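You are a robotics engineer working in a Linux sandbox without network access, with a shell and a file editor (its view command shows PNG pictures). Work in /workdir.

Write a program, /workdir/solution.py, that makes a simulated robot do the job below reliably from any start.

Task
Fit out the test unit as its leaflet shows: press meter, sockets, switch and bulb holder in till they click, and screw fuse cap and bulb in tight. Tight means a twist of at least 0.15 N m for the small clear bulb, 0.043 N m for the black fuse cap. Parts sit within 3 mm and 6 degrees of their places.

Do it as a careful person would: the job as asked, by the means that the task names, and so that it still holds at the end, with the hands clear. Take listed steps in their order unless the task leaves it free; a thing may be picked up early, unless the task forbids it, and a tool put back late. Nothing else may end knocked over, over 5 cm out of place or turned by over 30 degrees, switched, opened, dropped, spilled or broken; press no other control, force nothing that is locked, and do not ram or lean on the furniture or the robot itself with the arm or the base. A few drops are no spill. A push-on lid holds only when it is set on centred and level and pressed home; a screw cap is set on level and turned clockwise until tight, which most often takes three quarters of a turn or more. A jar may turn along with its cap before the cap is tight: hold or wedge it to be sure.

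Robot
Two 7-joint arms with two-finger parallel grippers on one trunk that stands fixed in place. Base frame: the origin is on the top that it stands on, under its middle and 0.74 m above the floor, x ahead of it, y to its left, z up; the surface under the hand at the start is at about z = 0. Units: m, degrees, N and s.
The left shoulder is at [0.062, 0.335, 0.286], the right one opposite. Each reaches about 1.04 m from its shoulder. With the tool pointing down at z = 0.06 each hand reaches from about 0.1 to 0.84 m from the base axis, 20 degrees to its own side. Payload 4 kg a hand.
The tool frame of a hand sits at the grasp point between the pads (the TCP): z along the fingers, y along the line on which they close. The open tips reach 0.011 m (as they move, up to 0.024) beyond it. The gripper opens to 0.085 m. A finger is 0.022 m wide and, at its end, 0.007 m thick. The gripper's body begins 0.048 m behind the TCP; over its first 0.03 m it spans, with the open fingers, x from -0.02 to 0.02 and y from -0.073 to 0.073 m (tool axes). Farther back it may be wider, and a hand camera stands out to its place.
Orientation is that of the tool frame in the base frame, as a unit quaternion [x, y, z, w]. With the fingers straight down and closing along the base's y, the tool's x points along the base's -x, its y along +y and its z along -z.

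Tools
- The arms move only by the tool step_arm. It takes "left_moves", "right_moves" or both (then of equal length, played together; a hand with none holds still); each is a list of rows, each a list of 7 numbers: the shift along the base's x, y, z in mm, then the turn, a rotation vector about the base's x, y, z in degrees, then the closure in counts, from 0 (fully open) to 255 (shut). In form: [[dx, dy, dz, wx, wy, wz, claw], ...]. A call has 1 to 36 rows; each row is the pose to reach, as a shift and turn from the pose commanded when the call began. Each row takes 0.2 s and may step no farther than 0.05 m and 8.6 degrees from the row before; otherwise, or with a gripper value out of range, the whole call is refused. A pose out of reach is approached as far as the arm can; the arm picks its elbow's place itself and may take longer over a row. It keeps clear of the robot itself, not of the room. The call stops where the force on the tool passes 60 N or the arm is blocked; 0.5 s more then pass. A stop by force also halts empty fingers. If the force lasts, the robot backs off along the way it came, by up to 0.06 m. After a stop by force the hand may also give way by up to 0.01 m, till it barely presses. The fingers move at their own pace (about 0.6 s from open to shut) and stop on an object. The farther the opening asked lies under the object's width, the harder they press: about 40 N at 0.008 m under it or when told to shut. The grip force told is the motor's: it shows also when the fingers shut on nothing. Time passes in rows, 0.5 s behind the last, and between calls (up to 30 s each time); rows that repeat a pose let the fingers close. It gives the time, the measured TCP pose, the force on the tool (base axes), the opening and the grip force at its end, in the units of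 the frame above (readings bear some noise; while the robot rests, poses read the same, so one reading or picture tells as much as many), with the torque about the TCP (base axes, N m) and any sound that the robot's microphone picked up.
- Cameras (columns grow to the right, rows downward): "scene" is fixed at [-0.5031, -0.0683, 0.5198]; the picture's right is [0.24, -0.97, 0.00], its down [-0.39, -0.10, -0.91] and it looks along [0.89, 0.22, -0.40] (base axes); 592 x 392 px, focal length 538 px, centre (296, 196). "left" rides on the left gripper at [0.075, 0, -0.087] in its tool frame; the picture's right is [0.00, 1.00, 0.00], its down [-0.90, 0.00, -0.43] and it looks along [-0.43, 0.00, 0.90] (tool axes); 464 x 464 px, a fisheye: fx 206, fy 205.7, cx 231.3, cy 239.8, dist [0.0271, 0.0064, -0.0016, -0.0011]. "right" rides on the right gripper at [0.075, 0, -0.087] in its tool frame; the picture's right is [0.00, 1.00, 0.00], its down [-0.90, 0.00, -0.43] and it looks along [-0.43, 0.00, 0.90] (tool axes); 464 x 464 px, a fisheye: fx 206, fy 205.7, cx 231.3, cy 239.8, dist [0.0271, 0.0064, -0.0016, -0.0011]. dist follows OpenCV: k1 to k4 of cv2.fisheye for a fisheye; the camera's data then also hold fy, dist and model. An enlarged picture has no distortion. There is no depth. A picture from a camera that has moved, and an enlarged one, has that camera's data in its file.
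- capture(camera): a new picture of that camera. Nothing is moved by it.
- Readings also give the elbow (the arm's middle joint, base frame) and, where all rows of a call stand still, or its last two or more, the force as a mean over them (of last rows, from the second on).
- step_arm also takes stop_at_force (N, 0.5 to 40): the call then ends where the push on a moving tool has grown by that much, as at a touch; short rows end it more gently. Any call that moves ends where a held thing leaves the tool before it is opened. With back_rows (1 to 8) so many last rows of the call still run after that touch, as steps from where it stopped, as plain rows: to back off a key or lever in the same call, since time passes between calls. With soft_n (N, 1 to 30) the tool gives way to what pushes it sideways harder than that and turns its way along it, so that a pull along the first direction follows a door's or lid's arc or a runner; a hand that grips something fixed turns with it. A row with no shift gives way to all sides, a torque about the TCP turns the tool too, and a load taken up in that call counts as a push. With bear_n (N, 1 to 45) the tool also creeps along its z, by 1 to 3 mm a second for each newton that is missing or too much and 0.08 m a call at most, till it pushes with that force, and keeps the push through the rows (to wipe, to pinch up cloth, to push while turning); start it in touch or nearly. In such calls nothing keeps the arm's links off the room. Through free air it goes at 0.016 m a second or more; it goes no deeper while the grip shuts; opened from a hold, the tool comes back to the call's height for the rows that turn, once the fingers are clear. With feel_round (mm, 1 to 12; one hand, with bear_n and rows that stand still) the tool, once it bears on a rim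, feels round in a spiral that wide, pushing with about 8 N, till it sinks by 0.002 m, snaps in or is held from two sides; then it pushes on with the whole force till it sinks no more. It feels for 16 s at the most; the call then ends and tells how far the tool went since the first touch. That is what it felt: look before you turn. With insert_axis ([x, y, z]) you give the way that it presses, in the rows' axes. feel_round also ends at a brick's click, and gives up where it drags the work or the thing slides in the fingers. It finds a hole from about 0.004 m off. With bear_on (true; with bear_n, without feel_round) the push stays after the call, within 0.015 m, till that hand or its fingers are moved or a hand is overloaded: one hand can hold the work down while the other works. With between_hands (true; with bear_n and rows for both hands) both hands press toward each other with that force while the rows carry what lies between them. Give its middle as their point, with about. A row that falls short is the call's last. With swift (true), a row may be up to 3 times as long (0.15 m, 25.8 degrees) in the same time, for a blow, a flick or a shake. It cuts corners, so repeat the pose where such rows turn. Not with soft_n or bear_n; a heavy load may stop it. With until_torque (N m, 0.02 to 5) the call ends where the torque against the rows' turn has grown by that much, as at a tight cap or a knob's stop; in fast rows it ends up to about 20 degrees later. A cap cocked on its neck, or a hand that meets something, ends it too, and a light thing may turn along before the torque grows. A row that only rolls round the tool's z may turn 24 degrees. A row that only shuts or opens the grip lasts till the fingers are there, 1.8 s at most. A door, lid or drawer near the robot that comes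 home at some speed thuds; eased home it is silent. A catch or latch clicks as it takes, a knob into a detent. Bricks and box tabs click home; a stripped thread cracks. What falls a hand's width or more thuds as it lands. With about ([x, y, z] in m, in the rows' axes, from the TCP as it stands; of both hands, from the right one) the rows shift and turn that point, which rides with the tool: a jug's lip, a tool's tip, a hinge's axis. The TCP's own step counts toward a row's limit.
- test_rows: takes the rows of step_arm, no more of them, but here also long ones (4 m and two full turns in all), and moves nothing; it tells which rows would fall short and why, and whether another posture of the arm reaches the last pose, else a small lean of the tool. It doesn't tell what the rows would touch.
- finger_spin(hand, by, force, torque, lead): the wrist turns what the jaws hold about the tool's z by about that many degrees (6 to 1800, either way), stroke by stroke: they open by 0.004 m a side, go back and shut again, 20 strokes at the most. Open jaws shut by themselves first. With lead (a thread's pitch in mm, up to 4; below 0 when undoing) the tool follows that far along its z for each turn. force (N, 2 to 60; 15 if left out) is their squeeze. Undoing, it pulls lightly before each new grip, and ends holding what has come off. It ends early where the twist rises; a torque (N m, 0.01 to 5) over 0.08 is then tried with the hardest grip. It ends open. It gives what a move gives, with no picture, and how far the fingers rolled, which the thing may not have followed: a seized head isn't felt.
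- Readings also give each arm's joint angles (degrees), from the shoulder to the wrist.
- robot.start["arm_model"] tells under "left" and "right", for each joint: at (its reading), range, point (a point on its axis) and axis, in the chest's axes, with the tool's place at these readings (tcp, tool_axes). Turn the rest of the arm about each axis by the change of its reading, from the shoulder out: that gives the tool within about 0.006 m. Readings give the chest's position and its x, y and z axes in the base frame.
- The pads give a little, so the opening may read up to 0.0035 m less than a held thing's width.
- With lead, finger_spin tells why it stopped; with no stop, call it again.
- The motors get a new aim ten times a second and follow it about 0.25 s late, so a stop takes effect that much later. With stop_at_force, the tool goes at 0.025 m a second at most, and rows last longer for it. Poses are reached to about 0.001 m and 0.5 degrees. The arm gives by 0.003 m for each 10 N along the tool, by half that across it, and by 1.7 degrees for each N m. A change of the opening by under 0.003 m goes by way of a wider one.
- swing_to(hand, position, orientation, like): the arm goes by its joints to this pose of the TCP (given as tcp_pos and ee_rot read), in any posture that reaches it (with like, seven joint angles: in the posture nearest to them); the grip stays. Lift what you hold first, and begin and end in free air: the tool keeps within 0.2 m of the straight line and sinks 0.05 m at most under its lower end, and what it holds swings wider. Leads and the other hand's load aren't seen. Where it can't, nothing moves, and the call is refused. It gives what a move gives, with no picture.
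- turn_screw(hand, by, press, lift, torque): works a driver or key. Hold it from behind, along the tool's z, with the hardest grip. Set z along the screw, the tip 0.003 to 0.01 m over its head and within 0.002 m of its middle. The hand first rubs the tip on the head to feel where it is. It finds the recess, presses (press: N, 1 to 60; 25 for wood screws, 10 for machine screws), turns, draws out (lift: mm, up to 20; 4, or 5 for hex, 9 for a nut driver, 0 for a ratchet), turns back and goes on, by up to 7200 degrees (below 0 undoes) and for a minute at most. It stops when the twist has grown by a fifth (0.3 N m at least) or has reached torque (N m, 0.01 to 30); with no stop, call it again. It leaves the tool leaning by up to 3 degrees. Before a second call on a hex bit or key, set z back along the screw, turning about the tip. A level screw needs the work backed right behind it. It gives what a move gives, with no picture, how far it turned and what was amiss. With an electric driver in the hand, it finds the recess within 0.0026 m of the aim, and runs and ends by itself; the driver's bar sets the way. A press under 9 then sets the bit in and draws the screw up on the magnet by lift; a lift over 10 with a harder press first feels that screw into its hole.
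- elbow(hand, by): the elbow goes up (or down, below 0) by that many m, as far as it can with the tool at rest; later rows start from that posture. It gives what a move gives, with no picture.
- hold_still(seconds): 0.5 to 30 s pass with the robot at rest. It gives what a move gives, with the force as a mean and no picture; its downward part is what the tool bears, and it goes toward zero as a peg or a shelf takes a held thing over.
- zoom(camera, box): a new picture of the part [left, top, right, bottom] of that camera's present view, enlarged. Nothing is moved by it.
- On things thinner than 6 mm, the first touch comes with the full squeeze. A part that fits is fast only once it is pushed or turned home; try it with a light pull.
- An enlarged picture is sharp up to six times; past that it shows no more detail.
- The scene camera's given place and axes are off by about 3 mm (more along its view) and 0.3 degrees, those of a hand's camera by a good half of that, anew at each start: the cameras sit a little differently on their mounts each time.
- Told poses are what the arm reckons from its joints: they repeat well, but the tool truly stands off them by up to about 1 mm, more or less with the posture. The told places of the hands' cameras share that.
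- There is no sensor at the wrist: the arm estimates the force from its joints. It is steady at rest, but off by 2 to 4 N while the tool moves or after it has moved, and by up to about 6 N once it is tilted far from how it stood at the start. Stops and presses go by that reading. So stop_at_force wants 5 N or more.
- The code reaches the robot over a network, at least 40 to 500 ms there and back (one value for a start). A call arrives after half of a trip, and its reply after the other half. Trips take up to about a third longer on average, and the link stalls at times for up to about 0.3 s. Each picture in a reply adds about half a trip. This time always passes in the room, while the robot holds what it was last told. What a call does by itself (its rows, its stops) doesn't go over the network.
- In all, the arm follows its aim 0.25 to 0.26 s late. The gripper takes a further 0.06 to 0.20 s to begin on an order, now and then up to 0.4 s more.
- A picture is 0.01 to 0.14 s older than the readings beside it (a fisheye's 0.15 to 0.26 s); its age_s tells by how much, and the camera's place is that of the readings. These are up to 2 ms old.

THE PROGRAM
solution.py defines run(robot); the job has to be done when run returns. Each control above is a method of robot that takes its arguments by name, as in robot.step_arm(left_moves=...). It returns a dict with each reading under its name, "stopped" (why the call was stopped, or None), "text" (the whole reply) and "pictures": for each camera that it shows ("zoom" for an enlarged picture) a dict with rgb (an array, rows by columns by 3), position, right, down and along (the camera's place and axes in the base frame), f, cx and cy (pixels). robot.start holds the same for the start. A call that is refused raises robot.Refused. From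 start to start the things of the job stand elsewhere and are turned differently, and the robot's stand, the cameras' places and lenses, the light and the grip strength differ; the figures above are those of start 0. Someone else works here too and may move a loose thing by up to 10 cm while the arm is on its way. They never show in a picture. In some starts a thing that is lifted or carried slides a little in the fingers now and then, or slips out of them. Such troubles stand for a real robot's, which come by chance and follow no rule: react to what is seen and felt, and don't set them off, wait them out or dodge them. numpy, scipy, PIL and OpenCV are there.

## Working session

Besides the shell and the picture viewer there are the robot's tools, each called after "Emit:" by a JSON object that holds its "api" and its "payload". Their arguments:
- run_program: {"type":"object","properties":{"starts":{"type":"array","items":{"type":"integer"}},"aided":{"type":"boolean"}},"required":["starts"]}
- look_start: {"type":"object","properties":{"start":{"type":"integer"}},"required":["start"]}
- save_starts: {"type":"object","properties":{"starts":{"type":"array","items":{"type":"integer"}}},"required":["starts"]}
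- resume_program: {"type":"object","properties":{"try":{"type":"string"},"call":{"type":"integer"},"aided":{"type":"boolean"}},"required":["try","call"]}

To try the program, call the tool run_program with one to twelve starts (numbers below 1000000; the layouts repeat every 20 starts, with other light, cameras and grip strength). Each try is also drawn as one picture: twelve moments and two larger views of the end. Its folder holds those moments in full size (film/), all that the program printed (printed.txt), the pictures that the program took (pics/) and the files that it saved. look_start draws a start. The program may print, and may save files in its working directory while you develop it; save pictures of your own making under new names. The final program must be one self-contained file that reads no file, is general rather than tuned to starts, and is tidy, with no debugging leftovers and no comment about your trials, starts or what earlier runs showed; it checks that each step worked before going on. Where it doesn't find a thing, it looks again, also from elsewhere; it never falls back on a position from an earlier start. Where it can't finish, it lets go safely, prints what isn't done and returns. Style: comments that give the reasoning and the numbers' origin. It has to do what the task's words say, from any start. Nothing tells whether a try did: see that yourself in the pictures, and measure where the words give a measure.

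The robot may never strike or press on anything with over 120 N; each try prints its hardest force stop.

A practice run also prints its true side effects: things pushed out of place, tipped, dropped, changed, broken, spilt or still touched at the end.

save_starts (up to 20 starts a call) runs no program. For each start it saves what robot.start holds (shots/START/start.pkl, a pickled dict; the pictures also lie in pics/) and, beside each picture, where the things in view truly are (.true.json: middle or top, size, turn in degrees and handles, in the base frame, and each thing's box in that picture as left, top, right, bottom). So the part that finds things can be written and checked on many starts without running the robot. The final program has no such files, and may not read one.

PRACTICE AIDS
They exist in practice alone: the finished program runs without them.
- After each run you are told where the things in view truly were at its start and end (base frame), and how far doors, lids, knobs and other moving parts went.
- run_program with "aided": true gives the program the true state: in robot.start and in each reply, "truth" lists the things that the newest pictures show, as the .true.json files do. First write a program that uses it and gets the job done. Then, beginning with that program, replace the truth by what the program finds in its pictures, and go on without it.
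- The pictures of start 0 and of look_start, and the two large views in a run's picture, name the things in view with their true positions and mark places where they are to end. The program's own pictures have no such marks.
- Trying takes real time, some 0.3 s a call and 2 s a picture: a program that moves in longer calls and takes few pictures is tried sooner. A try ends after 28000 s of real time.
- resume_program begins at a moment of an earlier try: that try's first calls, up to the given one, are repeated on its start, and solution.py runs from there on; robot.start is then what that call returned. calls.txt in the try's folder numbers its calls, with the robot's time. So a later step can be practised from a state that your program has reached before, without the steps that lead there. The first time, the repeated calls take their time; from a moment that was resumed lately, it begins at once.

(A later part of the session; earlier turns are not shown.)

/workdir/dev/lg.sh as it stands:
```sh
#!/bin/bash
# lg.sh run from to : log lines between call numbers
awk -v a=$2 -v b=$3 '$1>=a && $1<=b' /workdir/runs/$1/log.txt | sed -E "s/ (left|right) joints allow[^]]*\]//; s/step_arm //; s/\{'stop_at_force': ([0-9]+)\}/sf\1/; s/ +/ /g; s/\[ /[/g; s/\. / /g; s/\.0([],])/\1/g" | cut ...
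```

Emit:
{"api": "run_program", "payload": {"starts": [162,166,169,171,160,163,167,173,176,179], "aided": true}}

```text
start 162: the program crashed; ended at 551 s after 235 calls; force stops 0; side effects: none; picture: runs/022_start162/film.png
truly, at the start (base frame, m): panel meter middle [0.364, 0.392, 0.015], turned 126.0 degrees; black socket module middle [0.477, 0.311, 0.015], turned -85.0 degrees; white socket module middle [0.192, 0.144, 0.015], turned 174.0 degrees; red switch module middle [0.351, 0.039, 0.013], turned -52.0 degrees; black fuse cap middle [0.366, -0.08, 0.017], turned 45.0 degrees; white bulb holder middle [0.169, 0.079, 0.019], turned -174.0 degrees; small clear bulb middle [0.293, 0.0, 0.037], turned -173.0 degrees; bulb stand middle [0.42, -0.023, 0.013], turned -90.0 degrees; test unit leaflet middle [0.614, 0.202, 0.133], turned -90.0 degrees
truly, at the end (base frame, m): panel meter middle [0.394, 0.258, 0.051], turned -90.0 degrees; black socket module middle [0.326, 0.272, 0.051], turned -90.0 degrees; white socket module middle [0.326, 0.214, 0.051], turned 90.0 degrees; red switch module middle [0.326, 0.164, 0.055], turned -90.0 degrees; black fuse cap middle [0.326, 0.125, 0.057], turned 62.0 degrees; white bulb holder middle [0.392, 0.148, 0.063], turned -179.0 degrees; small clear bulb middle [0.421, -0.049, 0.041], turned -65.0 degrees; bulb stand middle [0.421, -0.024, 0.013], turned -90.0 degrees; test unit leaflet middle [0.614, 0.202, 0.133], turned -90.0 degrees
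bulb: let fall on purpose
Traceback (most recent call last):
  File "solution.py", line 1917, in run
    try: _run(_Rec(robot,save))
         ~~~~^^^^^^^^^^^^^^^^^^
  File "solution.py", line 1854, in run
    Fitter(bench).fit(part)
    ~~~~~~~~~~~~~~~~~^^^^^^
  File "solution.py", line 1842, in fit
    self.advance(part)
    ~~~~~~~~~~~~^^^^^^
  File "solution.py", line 1826, in advance
    self.bench.inspect(part, self.last_touched)
    ~~~~~~~~~~~~~~~~~~^^^^^^^^^^^^^^^^^^^^^^^^^
  File "solution.py", line 1365, in inspect
    self.scan()
    ~~~~~~~~~^^
  File "solution.py", line 1891, in g
    r=f(self,*a,**k)
  File "solution.py", line 1266, in scan
    best = first(self.identify([self.close_up(centre, max(radius, 35))]))
                 ~~~~~~~~~~~~~^^^^^^^^^^^^^^^^^^^^^^^^^^^^^^^^^^^^^^^^^^
  File "solution.py", line 1892, in g
    if after: after(self,r,c,*a,**k)
              ~~~~~^^^^^^^^^^^^^^^^^
  File "solution.py", line 1895, in <lambda>
    _wrap(Bench,'identify',lambda s,r,c,P,*g:_log('   rec',len(P),P[0].centre.round(),r[0].name,'%.2f'%r[0].merit,np.round(_short(r[0].pose)),_err(r[0])))
                                                                                      ~^^^
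IndexError: list index out of range

start 166: the program ran to its end; ended at 934 s after 296 calls; force stops 0; side effects: none; picture: runs/022_start166/film.png
truly, at the start (base frame, m): panel meter middle [0.394, 0.014, 0.015], turned -118.0 degrees; black socket module middle [0.497, 0.28, 0.015], turned 60.0 degrees; white socket module middle [0.565, 0.197, 0.015], turned -138.0 degrees; red switch module middle [0.287, 0.212, 0.013], turned 90.0 degrees; black fuse cap middle [0.151, -0.046, 0.017], turned -62.0 degrees; white bulb holder middle [0.154, 0.077, 0.019], turned -132.0 degrees; small clear bulb middle [0.216, 0.218, 0.037], turned 44.0 degrees; test unit leaflet middle [0.508, -0.075, 0.133], turned -136.0 degrees; bulb stand middle [0.21, -0.101, 0.013], turned -135.0 degrees
truly, at the end (base frame, m): panel meter middle [0.39, 0.116, 0.051], turned -135.0 degrees; black socket module middle [0.352, 0.174, 0.051], turned 45.0 degrees; white socket module middle [0.311, 0.133, 0.051], turned -135.0 degrees; red switch module middle [0.276, 0.098, 0.055], turned 45.0 degrees; black fuse cap middle [0.248, 0.07, 0.057], turned -47.0 degrees; white bulb holder middle [0.311, 0.04, 0.063], turned -135.0 degrees; small clear bulb middle [0.311, 0.04, 0.097], turned -21.0 degrees; test unit leaflet middle [0.508, -0.075, 0.133], turned -136.0 degrees; bulb stand middle [0.21, -0.101, 0.013], turned -135.0 degrees
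bulb: let fall on purpose
All parts are fitted.

start 169: the program ran to its end; ended at 839 s after 307 calls; force stops 0; side effects: none; picture: runs/022_start169/film.png
truly, at the start (base frame, m): panel meter middle [0.405, 0.268, 0.015], turned 73.0 degrees; black socket module middle [0.534, 0.318, 0.015], turned -111.0 degrees; white socket module middle [0.49, 0.213, 0.015], turned -173.0 degrees; red switch module middle [0.249, 0.281, 0.013], turned 136.0 degrees; black fuse cap middle [0.126, 0.062, 0.017], turned -94.0 degrees; white bulb holder middle [0.159, 0.011, 0.019], turned -137.0 degrees; small clear bulb middle [0.158, -0.202, 0.037], turned 120.0 degrees; test unit leaflet middle [0.474, -0.09, 0.133], turned -131.0 degrees; bulb stand middle [0.21, -0.101, 0.013], turned -135.0 degrees
truly, at the end (base frame, m): panel meter middle [0.39, 0.116, 0.051], turned -135.0 degrees; black socket module middle [0.352, 0.174, 0.051], turned -135.0 degrees; white socket module middle [0.311, 0.133, 0.051], turned -135.0 degrees; red switch module middle [0.276, 0.098, 0.055], turned 44.0 degrees; black fuse cap middle [0.248, 0.07, 0.057], turned -132.0 degrees; white bulb holder middle [0.311, 0.04, 0.063], turned 136.0 degrees; small clear bulb middle [0.311, 0.04, 0.097], turned -58.0 degrees; test unit leaflet middle [0.474, -0.09, 0.133], turned -131.0 degrees; bulb stand middle [0.209, -0.101, 0.013], turned -135.0 degrees
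bulb: let fall on purpose
All parts are fitted.

start 171: the program ran to its end; ended at 674 s after 270 calls; force stops 0; side effects: none; picture: runs/022_start171/film.png
truly, at the start (base frame, m): panel meter middle [0.212, 0.201, 0.015], turned -43.0 degrees; black socket module middle [0.374, 0.264, 0.015], turned -90.0 degrees; white socket module middle [0.458, 0.247, 0.015], turned -161.0 degrees; red switch module middle [0.373, -0.24, 0.013], turned -139.0 degrees; black fuse cap middle [0.399, -0.195, 0.017], turned 170.0 degrees; white bulb holder middle [0.184, 0.051, 0.019], turned 39.0 degrees; small clear bulb middle [0.24, -0.072, 0.037], turned 37.0 degrees; bulb stand middle [0.42, -0.123, 0.013], turned -90.0 degrees; test unit leaflet middle [0.614, 0.102, 0.133], turned -90.0 degrees
truly, at the end (base frame, m): panel meter middle [0.394, 0.158, 0.051], turned -90.0 degrees; black socket module middle [0.326, 0.172, 0.051], turned -90.0 degrees; white socket module middle [0.326, 0.114, 0.051], turned -90.0 degrees; red switch module middle [0.326, 0.064, 0.055], turned -90.0 degrees; black fuse cap middle [0.326, 0.025, 0.057], turned 71.0 degrees; white bulb holder middle [0.392, 0.048, 0.063], turned 0.0 degrees; small clear bulb middle [0.392, 0.048, 0.097], turned 164.0 degrees; test unit leaflet middle [0.614, 0.102, 0.133], turned -90.0 degrees; bulb stand middle [0.42, -0.123, 0.013], turned -90.0 degrees
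bulb: let fall on purpose
All parts are fitted.

start 160: the program ran to its end; ended at 1205 s after 420 calls; force stops 0; side effects: none; picture: runs/022_start160/film.png
truly, at the start (base frame, m): panel meter middle [0.497, 0.392, 0.015], turned -175.0 degrees; black socket module middle [0.2, 0.288, 0.015], turned -51.0 degrees; white socket module middle [0.45, 0.286, 0.015], turned -108.0 degrees; red switch module middle [0.187, 0.059, 0.013], turned 111.0 degrees; black fuse cap middle [0.206, -0.162, 0.017], turned -82.0 degrees; white bulb holder middle [0.15, 0.22, 0.019], turned -45.0 degrees; small clear bulb middle [0.104, 0.074, 0.037], turned 65.0 degrees; test unit leaflet middle [0.457, -0.015, 0.133], turned -134.0 degrees; bulb stand middle [0.21, -0.03, 0.013], turned -135.0 degrees
truly, at the end (base frame, m): panel meter middle [0.39, 0.187, 0.051], turned -135.0 degrees; black socket module middle [0.352, 0.245, 0.051], turned 44.0 degrees; white socket module middle [0.311, 0.204, 0.051], turned -135.0 degrees; red switch module middle [0.276, 0.168, 0.055], turned -134.0 degrees; black fuse cap middle [0.248, 0.141, 0.057], turned -21.0 degrees; white bulb holder middle [0.311, 0.11, 0.063], turned -45.0 degrees; small clear bulb middle [0.311, 0.11, 0.097], turned 118.0 degrees; test unit leaflet middle [0.457, -0.015, 0.133], turned -134.0 degrees; bulb stand middle [0.21, -0.03, 0.013], turned -135.0 degrees
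bulb: let fall on purpose
All parts are fitted.

start 163: the program ran to its end; ended at 1075 s after 394 calls; force stops 0; side effects: none; picture: runs/022_start163/film.png
truly, at the start (base frame, m): panel meter middle [0.424, 0.505, 0.015], turned -103.0 degrees; black socket module middle [0.511, 0.266, 0.015], turned 56.0 degrees; white socket module middle [0.599, 0.332, 0.015], turned -113.0 degrees; red switch module middle [0.077, 0.07, 0.013], turned 110.0 degrees; black fuse cap middle [0.272, 0.031, 0.017], turned 95.0 degrees; white bulb holder middle [0.097, 0.202, 0.019], turned -85.0 degrees; small clear bulb middle [0.125, 0.125, 0.037], turned -70.0 degrees; test unit leaflet middle [0.506, 0.016, 0.133], turned -134.0 degrees; bulb stand middle [0.21, -0.03, 0.013], turned -135.0 degrees
truly, at the end (base frame, m): panel meter middle [0.39, 0.187, 0.051], turned -135.0 degrees; black socket module middle [0.352, 0.245, 0.051], turned 45.0 degrees; white socket module middle [0.311, 0.204, 0.051], turned -135.0 degrees; red switch module middle [0.276, 0.168, 0.055], turned -136.0 degrees; black fuse cap middle [0.248, 0.141, 0.057], turned 169.0 degrees; white bulb holder middle [0.311, 0.11, 0.063], turned -135.0 degrees; small clear bulb middle [0.311, 0.11, 0.097], turned 18.0 degrees; test unit leaflet middle [0.506, 0.016, 0.133], turned -134.0 degrees; bulb stand middle [0.209, -0.033, 0.013], turned -134.0 degrees
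bulb: let fall on purpose
bulb: it has slid in the fingers
bulb: there is no clear way for the hand
All parts are fitted.

start 167: the program ran to its end; ended at 826 s after 319 calls; force stops 0; side effects: none; picture: runs/022_start167/film.png
truly, at the start (base frame, m): panel meter middle [0.365, 0.388, 0.015], turned 100.0 degrees; black socket module middle [0.251, 0.253, 0.015], turned -27.0 degrees; white socket module middle [0.529, 0.404, 0.015], turned 172.0 degrees; red switch module middle [0.082, -0.027, 0.013], turned -166.0 degrees; black fuse cap middle [0.157, 0.069, 0.017], turned 138.0 degrees; white bulb holder middle [0.217, 0.024, 0.019], turned 161.0 degrees; small clear bulb middle [0.11, 0.135, 0.037], turned -137.0 degrees; test unit leaflet middle [0.466, 0.003, 0.133], turned -140.0 degrees; bulb stand middle [0.175, -0.066, 0.013], turned -135.0 degrees
truly, at the end (base frame, m): panel meter middle [0.355, 0.151, 0.051], turned -135.0 degrees; black socket module middle [0.317, 0.209, 0.051], turned -135.0 degrees; white socket module middle [0.276, 0.168, 0.051], turned 45.0 degrees; red switch module middle [0.24, 0.133, 0.055], turned -135.0 degrees; black fuse cap middle [0.213, 0.105, 0.057], turned -146.0 degrees; white bulb holder middle [0.276, 0.075, 0.063], turned -135.0 degrees; small clear bulb middle [0.276, 0.075, 0.097], turned 176.0 degrees; test unit leaflet middle [0.466, 0.003, 0.133], turned -140.0 degrees; bulb stand middle [0.174, -0.066, 0.013], turned -135.0 degrees
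bulb: let fall on purpose
All parts are fitted.

start 173: the program ran to its end; ended at 898 s after 312 calls; force stops 0; side effects: none; picture: runs/022_start173/film.png
truly, at the start (base frame, m): panel meter middle [0.249, 0.239, 0.015], turned -23.0 degrees; black socket module middle [0.72, 0.259, 0.015], turned 151.0 degrees; white socket module middle [0.487, 0.303, 0.015], turned 100.0 degrees; red switch module middle [0.18, 0.093, 0.013], turned 35.0 degrees; black fuse cap middle [0.226, 0.049, 0.017], turned -119.0 degrees; white bulb holder middle [0.165, 0.163, 0.019], turned -117.0 degrees; small clear bulb middle [0.344, -0.012, 0.037], turned 168.0 degrees; test unit leaflet middle [0.537, -0.03, 0.133], turned -134.0 degrees; bulb stand middle [0.245, -0.066, 0.013], turned -135.0 degrees
truly, at the end (base frame, m): panel meter middle [0.426, 0.151, 0.051], turned -135.0 degrees; black socket module middle [0.387, 0.209, 0.051], turned 45.0 degrees; white socket module middle [0.346, 0.168, 0.051], turned 45.0 degrees; red switch module middle [0.311, 0.133, 0.055], turned 45.0 degrees; black fuse cap middle [0.284, 0.105, 0.057], turned -59.0 degrees; white bulb holder middle [0.346, 0.075, 0.063], turned -135.0 degrees; small clear bulb middle [0.346, 0.075, 0.097], turned 176.0 degrees; test unit leaflet middle [0.537, -0.03, 0.133], turned -134.0 degrees; bulb stand middle [0.245, -0.065, 0.013], turned -134.0 degrees
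bulb: let fall on purpose
All parts are fitted.

start 176: the program ran to its end; ended at 740 s after 248 calls; force stops 0; side effects: none; picture: runs/022_start176/film.png
truly, at the start (base frame, m): panel meter middle [0.491, 0.274, 0.015], turned -150.0 degrees; black socket module middle [0.59, 0.336, 0.015], turned -33.0 degrees; white socket module middle [0.278, 0.243, 0.015], turned 64.0 degrees; red switch module middle [0.11, 0.165, 0.013], turned 152.0 degrees; black fuse cap middle [0.085, -0.069, 0.017], turned -69.0 degrees; white bulb holder middle [0.216, 0.193, 0.019], turned -13.0 degrees; small clear bulb middle [0.157, -0.002, 0.037], turned 40.0 degrees; test unit leaflet middle [0.562, -0.007, 0.133], turned -132.0 degrees; bulb stand middle [0.21, -0.101, 0.013], turned -135.0 degrees
truly, at the end (base frame, m): panel meter middle [0.39, 0.116, 0.051], turned -135.0 degrees; black socket module middle [0.352, 0.174, 0.051], turned -135.0 degrees; white socket module middle [0.311, 0.133, 0.051], turned 45.0 degrees; red switch module middle [0.276, 0.098, 0.055], turned 45.0 degrees; black fuse cap middle [0.248, 0.07, 0.057], turned -114.0 degrees; white bulb holder middle [0.311, 0.04, 0.063], turned -45.0 degrees; small clear bulb middle [0.311, 0.04, 0.097], turned 21.0 degrees; test unit leaflet middle [0.562, -0.007, 0.133], turned -132.0 degrees; bulb stand middle [0.21, -0.101, 0.013], turned -135.0 degrees
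bulb: let fall on purpose
All parts are fitted.

start 179: the program ran to its end; ended at 1154 s after 435 calls; force stops 0; side effects: none; picture: runs/022_start179/film.png
truly, at the start (base frame, m): panel meter middle [0.156, 0.147, 0.015], turned 116.0 degrees; black socket module middle [0.227, 0.289, 0.015], turned 148.0 degrees; white socket module middle [0.474, 0.289, 0.015], turned 62.0 degrees; red switch module middle [0.095, -0.029, 0.013], turned -63.0 degrees; black fuse cap middle [0.128, -0.243, 0.017], turned 128.0 degrees; white bulb holder middle [0.275, -0.083, 0.019], turned 113.0 degrees; small clear bulb middle [0.246, -0.283, 0.037], turned -83.0 degrees; test unit leaflet middle [0.455, -0.121, 0.133], turned -136.0 degrees; bulb stand middle [0.175, -0.136, 0.013], turned -135.0 degrees
truly, at the end (base frame, m): panel meter middle [0.355, 0.081, 0.051], turned -135.0 degrees; black socket module middle [0.317, 0.139, 0.051], turned -135.0 degrees; white socket module middle [0.276, 0.098, 0.051], turned 45.0 degrees; red switch module middle [0.241, 0.062, 0.055], turned -135.0 degrees; black fuse cap middle [0.213, 0.035, 0.057], turned 95.0 degrees; white bulb holder middle [0.276, 0.004, 0.063], turned 135.0 degrees; small clear bulb middle [0.276, 0.004, 0.097], turned 65.0 degrees; test unit leaflet middle [0.455, -0.121, 0.133], turned -136.0 degrees
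meter: it is no longer where it was seen
meter: it slipped out of the fingers
meter: the hand was stopped on its way (stopped in row 10 (right hand): the held thing left the tool; the commanded pose is now the measured one)
meter: it slipped out of the fingers
bulb holder: it has slid in the fingers
bulb: let fall on purpose
bulb: it has slid in the fingers
All parts are fitted.
```

```bash
cd /workdir; sed -i "s/lambda s,r,c,P,\*g:_log('   rec'/lambda s,r,c,P,*g:r and _log('   rec'/" dev/hooks.py; for s in 160 166 169 171 167 173 176 179; do echo == $s; n=$(grep "DROP" runs/022_start$s/log.txt | cut -d' ' -f1); dev/lg.sh 022_start$s $n 999 | grep "MOVE\|SETB" | cut -c1-150; done; n=$(grep "DROP" runs/022_start163/log.txt | cut -d' ' -f1); dev/lg.sh 022_start163 $n $((n+62)) 170
```

```text
== 160
216 t541 SETBACK let fall on purpose
232 t601 MOVE bulb left -> stand [192.3, -46.7, 4, -120.1, -0, 0.1] grasp 6.3 w 45/56 src 4.1 tgt 1.5 [-13, 7.5, 62, 150, 55.1, -0]
264 t700 MOVE bulb left -> table [575.5, 345.6, 20.3, 128.7, 84.2, -67.8] grasp 3.2 w 44/55 src 1.9 tgt 1.0 [-18.2, -0, 49, -0, 82.2, 180]
290 t778 MOVE bulb left -> stand [192.4, -46.2, 4.7, -135.2, 0, 0] grasp 2.8 w 45/56 src 2.0 tgt 1.5 [-9.4, 2.5, 57.9, 165, 56.9, 0]
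374 t1005 MOVE bulb right -> unit [311.9, 111, 71.3, -164.9, -0.1, 0.1] grasp 0.0 w 45/56 src 1.6 tgt 1.1 [0, 0, 63.2, -135, -0, -0]
== 166
214 t605 SETBACK let fall on purpose
229 t659 MOVE bulb right -> stand [193, -118.5, 4.3, -150, -0.1, 0] grasp 6.6 w 44/55 src 2.3 tgt 1.5 [-14.2, 0, 51.1, -180, 57.4, 0]
249 t722 MOVE bulb right -> unit [311.4, 38.7, 71.1, 165.2, -0, 0] grasp 0.0 w 45/56 src 2.3 tgt 1.1 [0, 0, 63.2, -105, -0, 0]
== 169
225 t524 SETBACK let fall on purpose
239 t578 MOVE bulb left -> stand [193, -117.6, 4, -165.4, 0, 0] grasp 6.1 w 45/56 src 4.3 tgt 1.4 [-16.9, -4.5, 58.2, -165, 56.7, -0]
261 t636 MOVE bulb left -> unit [312.1, 40.2, 70.8, -134.4, -0, -0] grasp 0.0 w 45/56 src 1.2 tgt 1.2 [-0, 0, 63.2, 90, 0, -0]
== 171
184 t410 SETBACK let fall on purpose
194 t424 MOVE bulb left -> stand [417.4, -146.4, 4.3, -104.8, -0, -0] grasp 1.3 w 44/55 src 1.7 tgt 2.3 [-9.8, 0, 57.9, 180, 57, -0]
223 t483 MOVE bulb left -> unit [391.4, 48.8, 71, -89.7, 0, -0.1] grasp 0.0 w 45/56 src 1.0 tgt 1.1 [0, 0, 63.2, 45, 0, -0]
== 167
241 t535 SETBACK let fall on purpose
252 t570 MOVE bulb right -> stand [158.2, -83.6, 4.1, -75.1, -0, 0] grasp 4.1 w 45/56 src 2.7 tgt 1.9 [-11.5, 3.1, 54.5, 165, 56.8, -0]
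272 t632 MOVE bulb right -> unit [275.7, 73.5, 71.6, 179.8, 0.1, 0.2] grasp 0.0 w 44/55 src 2.1 tgt 1.1 [0, 0, 63.2, -120, -0, -0]
== 173
202 t514 SETBACK let fall on purpose
215 t565 MOVE bulb left -> table [514.3, 234.5, 11, 44.7, 77.2, -0.1] grasp 4.0 w 26/37 src 1.7 tgt 1.1 [-13.3, 0, 15.4, -0, -77.2, 0]
239 t644 MOVE bulb left -> stand [228.1, -83.7, 4.2, -164.4, 0, 0] grasp 2.8 w 45/56 src 3.7 tgt 1.4 [-9.4, -2.5, 57.9, -165, 56.7, -0]
266 t705 MOVE bulb left -> unit [345.9, 76, 71.4, -150, 0.1, 0.1] grasp 0.0 w 45/56 src 1.1 tgt 1.2 [-0, 0, 63.2, 105, 0.1, -0]
== 176
192 t506 SETBACK let fall on purpose
201 t527 MOVE bulb right -> unit [312.4, 39.9, 71.8, -0, 0.1, -0.2] grasp 0.0 w 44/55 src 1.3 tgt 1.1 [0, 0, 63.2, 60, 0, -0]
== 179
352 t845 SETBACK let fall on purpose
366 t889 MOVE bulb left -> stand [153.4, -155, 4.5, -133.4, -0.1, 0] grasp 2.8 w 45/56 src 3.5 tgt 2.3 [-9.4, 2.5, 57.9, 165, 56.6, -0]
377 t935 SETBACK it has slid in the fingers
389 t952 MOVE bulb left -> unit [274.3, 4.1, 71.1, -90.2, 0.2, -0.1] grasp 0.0 w 45/56 src 1.2 tgt 1.2 [0, 0, 63.2, 30, 0.1, -0]
213 t494  r 7 [231.4 115.4 193.8] F [0.3 0.3 -0.4] w 52.4 0.0 q [79 29 15 91 -8 61 12] heard: thud
213 t494 DROP bulb
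213 t494 SETBACK let fall on purpose
214 t495  r 2 [232.3 115.9 193.6] F [0.3 -0.8 -0.3] w 56.4 0.1 q [79 29 15 91 -8 61 12]
214 t495 look at [231 115 20.]
215 t497  r 5 [137.7 155.9 261.9] F [2.5 -1.2 -0.7] w 56.4 0.1 q [92 28 19 80 -9 74 -13]
217 t497 rec 1 [91 -16 15.] bulb 0.82 [69 -42 11 50 77 -0.] true[0 2 -0.] tilt 77
217 t497 scan puzzles [] missing []
217 t497 look at [95 -11 20.]
218 t503  r 10 [248.3 126.5 125.3] F [1.1 0.5 0.3] w 56.4 0.1 q [70 36 4 92 -3 52 55]
219 t503 rec 1 [92 -15 19.] bulb 0.83 [70 -44 11 50 77 -0.] true[-1 3 -1.] tilt 77
219 t503 look at [95 -11 20.]
220 t507  r 8 [301.5 -4 126.1] F [-0.1 0.9 1 ] w 56.4 0.1 q [64 27 15 110 -10 44 36]
221 t507 rec 2 [92 -15 19.] bulb 0.84 [69 -42 11 50 77 0.] true[-0 1 -0.] tilt 77
222 t507 refine bulb True 0.79 [-0.7 -0.1 -0.1 -0 0 0 ] true[0 1 -0.] tilt 77
223 t507 scan puzzles [] missing []
223 t507 MOVE bulb left -> stand [193, -48.2, 4.3, 149.9, 0.1, 0] grasp 9.0 w 45/56 src 6.7 tgt 1.0 [-12, -6.9, 64.2, -150, 35.2, -0]
224 t526  r 8 [348.6 13.9 330.6] F [-0.1 -0.1 0.1] w 56.4 0.0 q [67 20 25 80 -8 83 8]
225 t529  swing_to r [218.6 -140.8 876.2] F [1.7 2.1 2.2] w 56.4 0.0 q [50 -12 1 22 -1 105 0]
226 t532  swing_to l [427.1 72.4 329.9] F [0.7 -2.6 0.6] w 28.4 0.0 q [34 19 -1 79 0 82 0]
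227 t534  l 2 [427.4 72.6 330.1] F [0.7 -2.5 1.1] w 56.4 0.1 q [34 19 -1 79 0 82 0]
228 t537  l 12 [259.9 43.2 203.8] F [-1.1 -2.4 0.5] w 56.4 0.0 q [16 16 -15 120 -34 53 73]
229 t539  l 9 [161 24.9 87.2] F [1.3 -3.1 -1.1] w 56.4 0.1 q [16 46 -23 122 -37 46 109]
230 t541  elbow l {'by': 0.03587377733636947} [161.4 24.9 87.7] F [0.1 -3.3 -1.6] w 56.4 0.0 q [28 43 -7 122 -47 53 120] left hand out of reach, approached as far as the 
231 t541 refine bulb True 0.81 [-0.2 1.5 -1.3 0 -0 0 ] true[1 -0 1.] tilt 77
232 t545  l 16 sf7 [113.2 1.3 35.8] F [2.3 -1.4 1.9] w 56.4 0.4 q [32 51 -13 126 -58 41 128]
233 t545 refine bulb True 0.75 [-0 0.3 0.3 -0 0 0 ] true[1 -1 1.] tilt 77
234 t547  l 2 [112 1.1 35.6] F [1 -2.5 0.7] w 44.4 22.2 q [32 51 -13 126 -58 40 128]
235 t549  l 8 [161.8 26.9 85.9] F [1.1 -0.9 -1.9] w 44.4 22.4 q [28 43 -8 122 -46 53 119]
236 t552  l 12 [178.2 0.1 140 ] F [0.1 -1.6 -1.4] w 43.5 19.1 q [51 20 4 127 -43 40 54]
237 t556  l 12 [197.4 -32.3 151.9] F [-0.1 -1.3 -0.5] w 43.3 18.2 q [69 30 21 103 -29 66 -13]
238 t558  l 6 [206.9 -47.7 158.3] F [-1.2 -2.1 -2.2] w 43.3 18.1 q [62 39 22 93 -37 82 -26]
239 t558 held [0 0 0 0 0 0.] False [108, 0.36, 92, 0.31, 91, 0.3, 92, 0.31, 119, 0.39] true[-0 -1 -2.] tilt 7
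240 t558 refine stand True 0.98 [-0.9 1.3 -0.2 0.1 0.1 -0 ] true[1 -0 -0.] tilt 0
241 t561  l 7 [204.9 -46.5 94.6] F [0.9 -2.5 -0.1] w 43.3 18.6 q [62 45 21 96 -40 75 -21]
242 t563  l 22 sf7 [206.3 -45.4 86.5] F [1.2 -1.7 0.5] w 43.3 18.2 q [61 46 20 96 -40 74 -20] stopped in row 10 (left hand): the force on the tool changed by as much as w
243 t567  l 4 {'bear_n': 8, 'feel_round': 3, 'insert_axis': [0, 0, -1]} [206.5 -45.5 70.7] F [-0.9 -1.5 0.5] w 43.3 18.9 q [60 48 19 96 -41 73 -19] the left tool went sin
244 t568  l 2 [206.5 -45.5 70.6] F [-0.9 -2.4 -0.1] w 56.0 0.0 q [60 48 19 96 -41 73 -19]
245 t571  l 9 [207.2 -45 159.2] F [-0.5 -3 -3 ] w 56.0 0.1 q [61 39 20 93 -36 82 -26]
245 t571 look at [193 -48 46.]
246 t574  l 12 [371.5 13.4 149.9] F [-1.9 -1.3 -0.5] w 56.0 0.0 q [58 30 18 98 -10 56 20]
247 t575  l 1 [384 17.9 149 ] F [-0.6 -1.7 -0.1] w 56.0 0.1 q [56 29 17 100 -10 52 26]
248 t575 rec 1 [193 -48 41.] bulb 0.48 [196 -46 4 -135 0 -0.] true[-5 -0 0.] tilt 8
248 t575 look at [193 -48 46.]
249 t581  l 6 [297.5 125.3 148.8] F [-0.3 -2.2 -0.4] w 56.0 0.2 q [63 15 28 125 -11 42 -8]
250 t581 rec 2 [193 -48 41.] bulb 0.63 [191 -44 3 -136 0 0.] true[1 -3 0.] tilt 8
250 t581 look at [193 -48 46.]
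251 t600  l 12 [236.5 -219 148 ] F [0.4 -2.5 -0.8] w 56.0 0.1 q [86 46 27 71 -20 68 -57]
252 t601  elbow l {'by': 0.02767325926145907} [236.5 -218.2 148.7] F [-1.4 -2.9 -0.8] w 56.0 0.1 q [85 45 26 72 -19 68 -57] left hand out of reach, approached as far as t
253 t602  l 1 [231.4 -247.2 148.4] F [0.3 -2.2 -0.2] w 56.0 0.1 q [86 48 26 65 -20 70 -61]
254 t602 rec 3 [193 -48 41.] bulb 0.63 [191 -44 3 -137 0 0.] true[1 -3 1.] tilt 8
255 t602 refine stand True 0.93 [-0.9 -2.3 -0.1 0 -0 0.8] true[1 -1 -0.] tilt 0
256 t602 refine bulb True 0.46 [0.4 -3.9 0.1 0.1 0.1 -0.1] true[1 1 1.] tilt 8
257 t602 scan puzzles [] missing []
257 t602 MOVE bulb left -> unit [310.9, 110, 70.5, -105, 0, 0] grasp 0.0 w 44/55 src 1.2 tgt 1.4 [-0, -0, 63.2, 60, -0.1, -0]
258 t636  l 2 [231.3 -247 148.5] F [-0.8 -2.9 0.3] w 54.7 0.1 q [86 48 26 65 -20 70 -61]
259 t638  l 11 [191.9 -48.3 156.5] F [-1.3 -1.1 -1.3] w 54.7 0.1 q [74 23 5 109 -3 49 10]
260 t638 refine bulb True 0.53 [0.9 4.7 0.2 -0.1 -0 -0.1] true[0 -4 1.] tilt 8
261 t643  l 18 sf7 [192.3 -43.1 66.1] F [-0.2 -2.1 -0.3] w 54.7 0.1 q [73 32 4 115 -4 33 10]
262 t643 refine bulb False 0.34 [0 0 0 0 0 0.] true[0 -4 1.] tilt 8
264 t645  l 2 [191.9 -43.4 66.9] F [-0.7 -2 -1.3] w 44.8 26.3 q [73 32 4 115 -4 33 10]
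265 t648  l 9 [192.1 -43.6 156.2] F [-0.3 -2.2 -1.2] w 44.8 26.0 q [74 22 5 109 -3 48 10]
266 t650  l 7 [310.7 110.2 224.3] F [1.7 -3.5 -2 ] w 44.8 26.8 q [56 9 17 113 -3 58 8]
267 t650 held [7.3 1 -1.1 -1 7.7 1.3] True [163, 0.51, 270, 0.84, 268, 0.83, 268, 0.83, 272, 0.84] true[1 -0 1.] tilt 8
267 t650 SETBACK it has slid in the fingers
268 t653  l 8 [191.5 -50.7 156.5] F [-0.6 -1.7 -0.9] w 44.8 25.9 q [76 28 11 101 -8 59 -18]
269 t653 held [-0.3 -0.1 -0.2 -0.3 -0.1 0.1] True [245, 0.76, 243, 0.75, 243, 0.75, 243, 0.75, 243, 0.75] true[1 -1 0.] tilt 1
270 t653 refine stand True 0.98 [0.7 0.7 -0.3 -0 0 -0.2] true[0 -1 0.] tilt 0
271 t656  l 7 [193 -49.7 93 ] F [-0.7 -1.5 0.1] w 44.8 26.4 q [76 34 11 105 -11 50 -16]
272 t661  l 22 sf7 [193.3 -50.2 66.7] F [-2.8 -1.6 0.5] w 44.8 26.2 q [76 37 10 106 -11 46 -16] stopped in row 22 (left hand): the force on the tool changed by as much as
273 t663  l 2 [193.3 -50.2 66.7] F [-2.7 -1.9 0.2] w 54.7 0.0 q [76 37 10 106 -11 46 -16]
274 t666  l 10 [193.5 -49.6 156.7] F [-1.1 -1.2 -3.2] w 54.7 0.2 q [77 28 11 101 -8 60 -19]
274 t666 look at [191 -49 46.]
275 t669  l 12 [214.9 -190.7 150.1] F [-1.1 -0.4 -1.2] w 54.7 0.1 q [70 41 -8 78 8 64 46]
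```

```bash
cd /workdir; dev/lg.sh 022_start163 275 342 150 | cut -c1-130; echo; dev/lg.sh 022_start160 232 264 150 | grep -v "look at"; dev/lg.sh 022_start160 290 374 150 | grep  "rec\|held\|scan\|SETB\|feel"
```

```text
275 t669  l 12 [214.9 -190.7 150.1] F [-1.1 -0.4 -1.2] w 54.7 0.1 q [70 41 -8 78 8 64 46]
276 t671  l 5 [223.8 -249.8 148.2] F [-1.7 -1.2 -1.2] w 54.7 0.1 q [66 49 -17 63 14 71 77]
277 t671 rec 1 [191 -49 41.] bulb 0.39 [192 -51 3 -135 0 0.] true[1 1 1.] tilt 0
277 t671 look at [191 -49 46.]
278 t676  l 12 [82.5 -167.5 269.9] F [1.4 -3.4 -1.4] w 54.7 0.1 q [82 28 -9 77 4 75 18]
279 t678  l 9 [2.1 -121.9 148.6] F [0.7 -0.8 -0.8] w 54.7 0.2 q [95 30 -4 98 2 52 -19]
280 t678 rec 2 [191 -49 41.] bulb 0.38 [192 -51 3 -135 0 0.] true[1 1 1.] tilt 0
280 t678 look at [191 -49 46.]
281 t694  l 12 [302.8 16 277.5] F [-0.2 -1.5 -0.9] w 54.7 0.0 q [62 14 12 96 -4 70 0]
282 t696  l 5 [427.9 73.1 330.9] F [-2.1 -1.1 -1.1] w 54.7 0.2 q [47 19 18 79 -6 82 6]
283 t699  swing_to l [306.2 351.7 876.1] F [1 -0.1 -2.3] w 54.7 0.1 q [-4 -12 0 22 1 105 0]
284 t703  swing_to r [348.3 13.6 329.6] F [-0.1 0 1.3] w 56.4 0.0 q [49 19 -2 79 0 82 0]
285 t705  r 10 [164.1 149.4 152.5] F [1.8 -0.7 1.1] w 56.4 0.0 q [78 33 0 91 0 56 -58]
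286 t705 rec 3 [191 -49 41.] bulb 0.59 [193 -51 4 -106 -0 0.] true[-0 1 0.] tilt 0
286 t705 look at [311 110 20.]
287 t731  r 6 [217 149.8 263.3] F [0.6 0.3 0.5] w 56.4 0.1 q [66 29 -10 76 5 75 -16]
289 t731 rec 1 [171 -102 15.] bulb 0.44 [210 -122 11 122 77 -0.] true[2 42 22.] tilt 0
289 t731 scan puzzles [('bulb', 0.44, [191, -92, 19])] missing ['bulb']
289 t731 look at [189 -88 21.]
290 t738  r 12 [296.1 81.3 126.6] F [0.4 0.1 1.6] w 56.4 0.1 q [67 34 11 97 -8 51 -73]
291 t738 rec 1 [191 -92 19.] bulb 0.60 [101 -89 11 13 77 0.] true[56 30 22.] tilt 0
291 t738 look at [189 -88 21.]
292 t743  r 12 [217.1 84.2 130.9] F [1.8 0.2 -0.8] w 56.4 0.1 q [62 30 -11 102 8 48 -15]
293 t746  r 12 [130.5 86.2 130 ] F [2.7 -0.8 -0.5] w 56.4 0.0 q [56 33 -36 105 25 50 45]
294 t747  elbow r {'by': 0.03892908238772065} [130.1 85.5 130.6] F [1.2 0.9 -1.3] w 56.4 0.0 q [72 28 -12 106 8 46 60] right hand 
295 t750  r 8 [80.2 87.7 126.5] F [1.7 -0.8 1.9] w 56.4 0.0 q [69 31 -26 106 18 47 96]
296 t750 rec 2 [191 -92 19.] stand -0.65 [219 -41 -0 -156 -0 -0.] true[-10 8 -0.] tilt 0
298 t750 rec 1 [224 -78 28.] bulb 0.56 [195 -63 11 -22 77 -0.] true[-36 27 22.] tilt 0
298 t750 scan puzzles [('bulb', 0.56, [229, -77, 19])] missing ['bulb']
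298 t750 look at [500 400 10.]
299 t758  r 12 [220.6 48.3 235 ] F [-0.7 -0.1 0.2] w 56.4 0.0 q [61 18 -8 99 3 63 52]
300 t761  r 10 [348.7 14.3 331.1] F [-0.3 -0.1 -0.4] w 56.4 0.1 q [57 19 11 79 -4 82 4]
301 t764  swing_to r [218.6 -140.3 876.5] F [1.9 0.5 1.9] w 56.4 0.0 q [49 -12 1 23 -2 104 1]
302 t768  swing_to l [427 72.8 329.8] F [-1 -1.7 -0.9] w 54.7 0.2 q [34 19 -2 79 1 82 -1]
303 t771  l 12 [501.5 417.1 266 ] F [0.4 -3.1 -0.3] w 54.7 0.0 q [-3 21 13 88 -6 71 40]
304 t772  l 3 [520.7 503.7 249.5] F [0 -2.1 0.1] w 54.7 0.1 q [-12 28 15 81 -8 72 47]
305 t772 scan puzzles [] missing ['bulb']
305 t772 look at [233 -79 20.]
306 t776  l 12 [382.9 196.6 160.6] F [2 -1.3 -2.7] w 54.7 0.0 q [26 17 4 117 -2 46 0]
307 t778  l 5 [337.2 94.8 123.7] F [-0.5 -1.7 -1.1] w 54.7 0.0 q [41 22 2 118 -1 40 -18]
308 t778 rec 1 [229 -77 19.] bulb 0.34 [155 -96 11 61 77 -0.] true[21 15 22.] tilt 0
308 t778 look at [233 -79 20.]
309 t782  l 12 [88.2 -113.3 129.9] F [0.5 -0.7 -2 ] w 54.7 0.1 q [77 31 -13 102 9 48 -23]
310 t784  l 3 [43.9 -151.7 123.9] F [-2.2 -3.1 -0.2] w 54.7 0.1 q [82 36 -15 94 11 52 -21]
311 t784 rec 2 [229 -77 19.] stand 0.32 [182 -26 -0 136 -0 0.] true[27 -7 -0.] tilt 0
311 t784 look at [233 -79 20.]
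312 t789  l 12 [132.2 -222.6 330 ] F [-2.5 -0.1 0.2] w 54.7 0.1 q [78 36 -9 53 5 92 -39]
313 t792  l 11 [201 -279.1 122.9] F [-0.7 -0.2 -0.4] w 54.7 0.1 q [76 52 -3 59 2 69 -58]
314 t792 rec 3 [229 -77 19.] stand 0.38 [209 -32 0 -134 0 -0.] true[0 -1 -0.] tilt 0
315 t792 scan puzzles [] missing ['bulb']
315 t792 look at [160 560 10.]
315 t792 SETBACK there is no clear way for the hand
315 t792 look at [311 110 20.]
316 t810  l 12 [294.3 7 259.6] F [0.6 -2.4 -0.2] w 54.7 0.0 q [55 15 2 98 -1 67 -53]
318 t810 rec 1 [148 -55 15.] bulb 0.32 [129 -74 11 26 77 0.] true[31 8 22.] tilt 0
318 t810 scan puzzles [('bulb', 0.32, [162, -58, 19])] missing ['bulb']
318 t810 look at [166 -57 20.]
319 t817  l 12 [204.6 -255.3 122.5] F [0.2 -1.9 0.8] w 54.7 0.0 q [77 49 2 66 -2 65 -75]
320 t817 rec 1 [162 -58 19.] bulb 0.40 [193 -49 11 121 77 0.] true[18 -32 22.] tilt 0
320 t817 look at [166 -57 20.]
321 t822  l 12 [367.6 -14.5 233.1] F [0.2 -1.7 -1.2] w 54.7 0.1 q [55 24 11 90 -5 66 -74]
322 t825  l 12 [427.5 72.2 269.9] F [-0.4 -0.9 0.2] w 54.7 0.1 q [37 21 3 88 -1 71 -16]
323 t828  l 12 [427.8 73.2 269.9] F [1 -1.5 -1.4] w 54.7 0.1 q [25 22 -14 87 6 72 68]
324 t832  l 12 [311 1.5 231.1] F [-1.8 -1.8 -1.6] w 54.7 0.1 q [29 22 -33 98 13 64 110]
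325 t835  l 12 [31.2 -169.6 137.6] F [-0.5 -1.5 0.2] w 54.7 0.1 q [71 41 -37 89 27 60 101]
326 t837  elbow l {'by': 0.0461857526967791} [31.2 -169.5 137.6] F [-1.2 -1.1 -0.6] w 54.7 0.0 q [86 36 -11 89 8 55 117] left hand
327 t838  l 2 [7.5 -184.6 123.7] F [-0.7 -1.8 -0.6] w 54.7 0.1 q [89 39 -11 87 8 55 118]
328 t838 rec 2 [162 -58 19.] stand 0.41 [208 -32 -0 -134 -0 -0.] true[1 -1 -0.] tilt 0
328 t838 look at [166 -57 20.]
329 t843  l 12 [25.3 -162.3 153.8] F [1.4 -0.7 -2.7] w 54.7 0.1 q [100 33 9 90 -6 56 51]
330 t846  l 11 [41.6 -139.1 175.6] F [-0.8 -1.7 -1.9] w 54.7 0.0 q [112 31 31 94 -18 60 -16]
331 t847  elbow l {'by': 0.027035471944923985} [41.9 -139.8 176.2] F [-0.9 -1.5 -1.7] w 54.7 0.0 q [111 31 29 94 -17 60 -17] left 
332 t847 rec 3 [162 -58 19.] bulb 0.66 [192 -49 4 -28 0 -0.] true[1 -1 0.] tilt 0
333 t847 gone bulb
334 t847 scan puzzles [] missing []
334 t847 look at [192 -49 45.]
335 t866  l 12 [329.7 19.4 292.1] F [1.5 -1.9 -1.1] w 54.7 0.0 q [80 18 42 92 -12 75 5]
336 t868  l 4 [427.8 73 330.4] F [-0.8 -2.7 -1.3] w 54.7 0.1 q [65 22 46 80 -16 84 15]
337 t869  elbow l {'by': 0.02808870502352545} [427.4 72.7 330.1] F [0.1 -2.9 -1.8] w 54.7 0.0 q [62 21 40 80 -13 83 12] left hand 
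338 t873  swing_to l [306.1 351.6 875.9] F [-0.3 -1.5 -1.4] w 54.7 0.0 q [-4 -12 0 23 0 104 0]
339 t876  swing_to r [347.9 13 329.7] F [-0.2 1.1 1.2] w 56.4 0.0 q [49 19 -1 79 1 82 0]
340 t880  r 12 [65.9 80.8 165.8] F [0.8 0.1 0.1] w 56.4 0.2 q [80 24 -12 105 7 51 -36]
341 t880  r 1 [43.1 87.1 152.2] F [1.6 0.1 0.6] w 56.4 0.0 q [83 26 -13 105 7 49 -39]
342 t880 rec 1 [192 -49 41.] bulb 0.81 [193 -51 4 -29 0 -0.] true[0 1 -0.] tilt 0

232 t601 scan puzzles [] missing []
232 t601 MOVE bulb left -> stand [192.3, -46.7, 4, -120.1, -0, 0.1] grasp 6.3 w 45/56 src 4.1 tgt 1.5 [-13, 7.5, 62, 150, 55.1, -0]
233 t624  r 12 [317.9 -31.8 277.1] F [1.2 -0.8 0 ] w 55.5 0.0 q [31 15 -23 96 7 70 23]
234 t626  r 4 [347.8 12.9 329.4] F [0.1 -0.2 0.3] w 56.1 0.2 q [38 20 -18 79 6 82 -5]
235 t629  swing_to r [218.8 -141.1 877 ] F [1.6 -0.2 1 ] w 56.1 0.1 q [48 -12 1 22 -2 105 1]
236 t633  swing_to l [426.6 73.1 329.7] F [-0.8 -1.8 2.4] w 28.8 0.1 q [34 19 -1 79 0 82 0]
237 t634  l 2 [427 73.3 330.2] F [-1.4 -0.6 2.4] w 55.5 0.0 q [34 19 -1 79 0 82 0]
238 t637  l 11 [278.5 20.2 111.3] F [-0.6 -0.7 1.9] w 55.5 0.1 q [96 29 18 128 55 33 -76]
239 t637 refine bulb True 0.73 [-0.2 -0.5 -0 -0 -0 3.4] true[-4 2 15.] tilt 142
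240 t642  l 18 sf7 [328.6 21.3 37.8] F [0.3 -0.8 2.9] w 55.5 0.1 q [93 44 27 127 66 18 -88]
241 t642 refine bulb True 0.66 [-0 0 -0.3 0 -0 -0.1] true[-4 2 15.] tilt 142
242 t644  l 2 [328.4 21.3 38 ] F [-1.1 -0.9 2 ] w 44.1 17.0 q [93 44 27 127 67 18 -89]
243 t647  l 9 [277.5 17.3 111.4] F [-0.2 -0.8 1.3] w 44.1 17.6 q [94 30 16 126 51 35 -76]
244 t650  l 12 [246.5 -6.8 141.1] F [1.2 -0.9 -0.8] w 44.1 17.1 q [65 37 3 92 3 74 -43]
245 t654  l 12 [213.8 -33 153.5] F [0.9 -1.5 1.5] w 44.1 17.0 q [38 41 -2 98 -36 75 -38]
246 t655  l 3 [206 -39.2 155.8] F [-2.3 -1.1 3.4] w 44.1 17.1 q [30 41 -4 108 -48 70 -31]
247 t655 held [0 0 0 0 0 0.] False [74, 0.25, 91, 0.31, 69, 0.23, 71, 0.23, 63, 0.21] true[8 11 8.] tilt 65
248 t655 refine stand True 1.00 [0.5 -2 -0 0.1 0.1 -0.2] true[0 2 -0.] tilt 0
249 t659  l 7 [206.5 -40.4 92.8] F [-0.7 -0.6 2.6] w 44.1 16.9 q [30 50 -5 108 -50 64 -24]
250 t664  l 22 sf7 [206.7 -40.7 65.1] F [-2.2 -3.5 2 ] w 44.1 17.5 q [30 53 -4 108 -52 63 -21] stopped in row 22 (left hand): the force on the tool ch
251 t665  l 2 [207 -40.9 64.8] F [-2 -1.1 3.6] w 55.5 0.1 q [30 53 -4 108 -52 63 -21]
252 t668  l 10 [207.3 -40.5 156.2] F [-1.6 -1.6 2.4] w 55.5 0.0 q [31 41 -4 108 -48 71 -30]
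253 t672  l 12 [308.8 42.4 153.7] F [-1.9 -0.5 1.7] w 55.5 0.1 q [43 30 0 98 -7 66 -20]
254 t674  l 5 [351.6 77.5 153.1] F [-0.7 0.4 2.4] w 55.5 0.1 q [39 22 -3 111 2 47 -2]
255 t674 rec 1 [192 -47 41.] bulb 0.59 [224 -7 36 -127 77 0.] true[-0 -1 -1.] tilt 88
256 t679  l 6 [235.6 150.7 152.9] F [0.6 -0.3 1.5] w 55.5 0.1 q [48 6 3 134 0 40 -45]
257 t679 rec 2 [192 -47 41.] bulb 0.61 [229 -12 35 -137 77 0.] true[-1 -1 -0.] tilt 88
258 t695  l 12 [227 -66 152.5] F [0.3 -1 0.9] w 55.5 0.1 q [56 28 -16 102 10 51 11]
259 t698  l 10 [219.4 -247.2 152.6] F [-1 -0.5 1.1] w 55.5 0.0 q [60 51 -32 64 26 72 70]
260 t700  elbow l {'by': 0.04278959785363236} [219.4 -246.9 152.8] F [-1.7 -0.1 1.6] w 55.5 0.0 q [71 47 -8 65 6 69 82] left hand out of reach, approa
261 t700 rec 3 [192 -47 41.] bulb 0.78 [226 -12 42 158 84 -67.] true[2 2 -0.] tilt 88
262 t700 refine stand True 0.75 [-0.3 2.5 0.7 0 -0.1 0.1] true[1 -1 -1.] tilt 0
263 t700 refine bulb True 0.61 [0.6 3.2 0.5 0 -0 0.8] true[1 -1 -1.] tilt 88
264 t700 scan puzzles [] missing []
264 t700 MOVE bulb left -> table [575.5, 345.6, 20.3, 128.7, 84.2, -67.8] grasp 3.2 w 44/55 src 1.9 tgt 1.0 [-18.2, -0, 49, -0, 82.2, 180]
290 t778 scan puzzles [] missing []
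301 t805 held [1 0.7 0.2 0.1 0.4 -0.1] True [161, 0.54, 158, 0.53, 156, 0.52, 157, 0.53, 107, 0.34] true[0 1 -1.] tilt 1
309 t824 rec 1 [192 -46 42.] bulb 0.29 [191 -48 3 -136 -0 -0.] true[1 1 0.] tilt 0
311 t838 scan puzzles [] missing ['bulb']
317 t854 scan puzzles [] missing ['bulb']
323 t869 scan puzzles [] missing ['bulb']
330 t886 rec 1 [279 72 15.] bulb 0.23 [313 118 67 -128 77 -0.] true[-99 -137 -34.] tilt 0
330 t886 scan puzzles [] missing ['bulb']
337 t918 scan puzzles [] missing ['bulb']
341 t925 rec 1 [151 -77 28.] bulb 0.60 [94 -82 11 1 77 0.] true[62 34 22.] tilt 0
341 t925 scan puzzles [] missing []
343 t932 rec 1 [130 -81 19.] bulb 0.49 [197 -46 11 -160 77 0.] true[29 11 22.] tilt 0
345 t936 rec 2 [130 -81 19.] bulb 0.18 [143 -94 11 32 77 -0.] true[19 28 22.] tilt 0
348 t942 rec 1 [204 -36 41.] bulb 0.29 [191 -48 4 -134 -0 -0.] true[1 1 0.] tilt 0
348 t942 scan puzzles [] missing ['bulb']
351 t955 scan puzzles [] missing ['bulb']
358 t971 rec 1 [204 -36 41.] bulb 0.55 [194 -46 4 -137 -0 -0.] true[-2 -1 -0.] tilt 0
359 t971 rec 1 [231 -77 15.] bulb 0.26 [191 -55 11 -21 77 0.] true[-33 21 22.] tilt 0
359 t971 scan puzzles [('bulb', 0.55, [194, -46, 41])] missing ['bulb']
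362 t982 rec 1 [194 -46 41.] bulb 0.83 [192 -48 4 -135 -0 -0.] true[0 1 0.] tilt 0
363 t982 scan puzzles [] missing []
367 t994 rec 1 [192 -48 41.] bulb 0.58 [194 -45 4 -134 -0 0.] true[-2 -2 -0.] tilt 0
371 t1005 rec 2 [192 -48 41.] bulb 0.71 [191 -47 4 -134 -0 0.] true[1 0 0.] tilt 0
374 t1005 scan puzzles [] missing []
```

```bash
cd /workdir; export OMP_NUM_THREADS=1 OPENBLAS_NUM_THREADS=1; (python dev/grab.py 022_start163 248 250 254 277 280 286 289 291 298 308 318 320 332 342 > /tmp/g1.log 2>&1 & python dev/grab.py 022_start160 255 257 261 309 341 343 348 358 359 362 367 371 > /tmp/g2.log 2>&1; wait); tail -n 1 /tmp/g1.log /tmp/g2.log
```

```text
==> /tmp/g1.log <==
[248, 250, 254, 277, 280, 286, 289, 291, 298, 308, 318, 320, 332, 342]

==> /tmp/g2.log <==
[255, 257, 261, 309, 341, 343, 348, 358, 359, 362, 367, 371]
```

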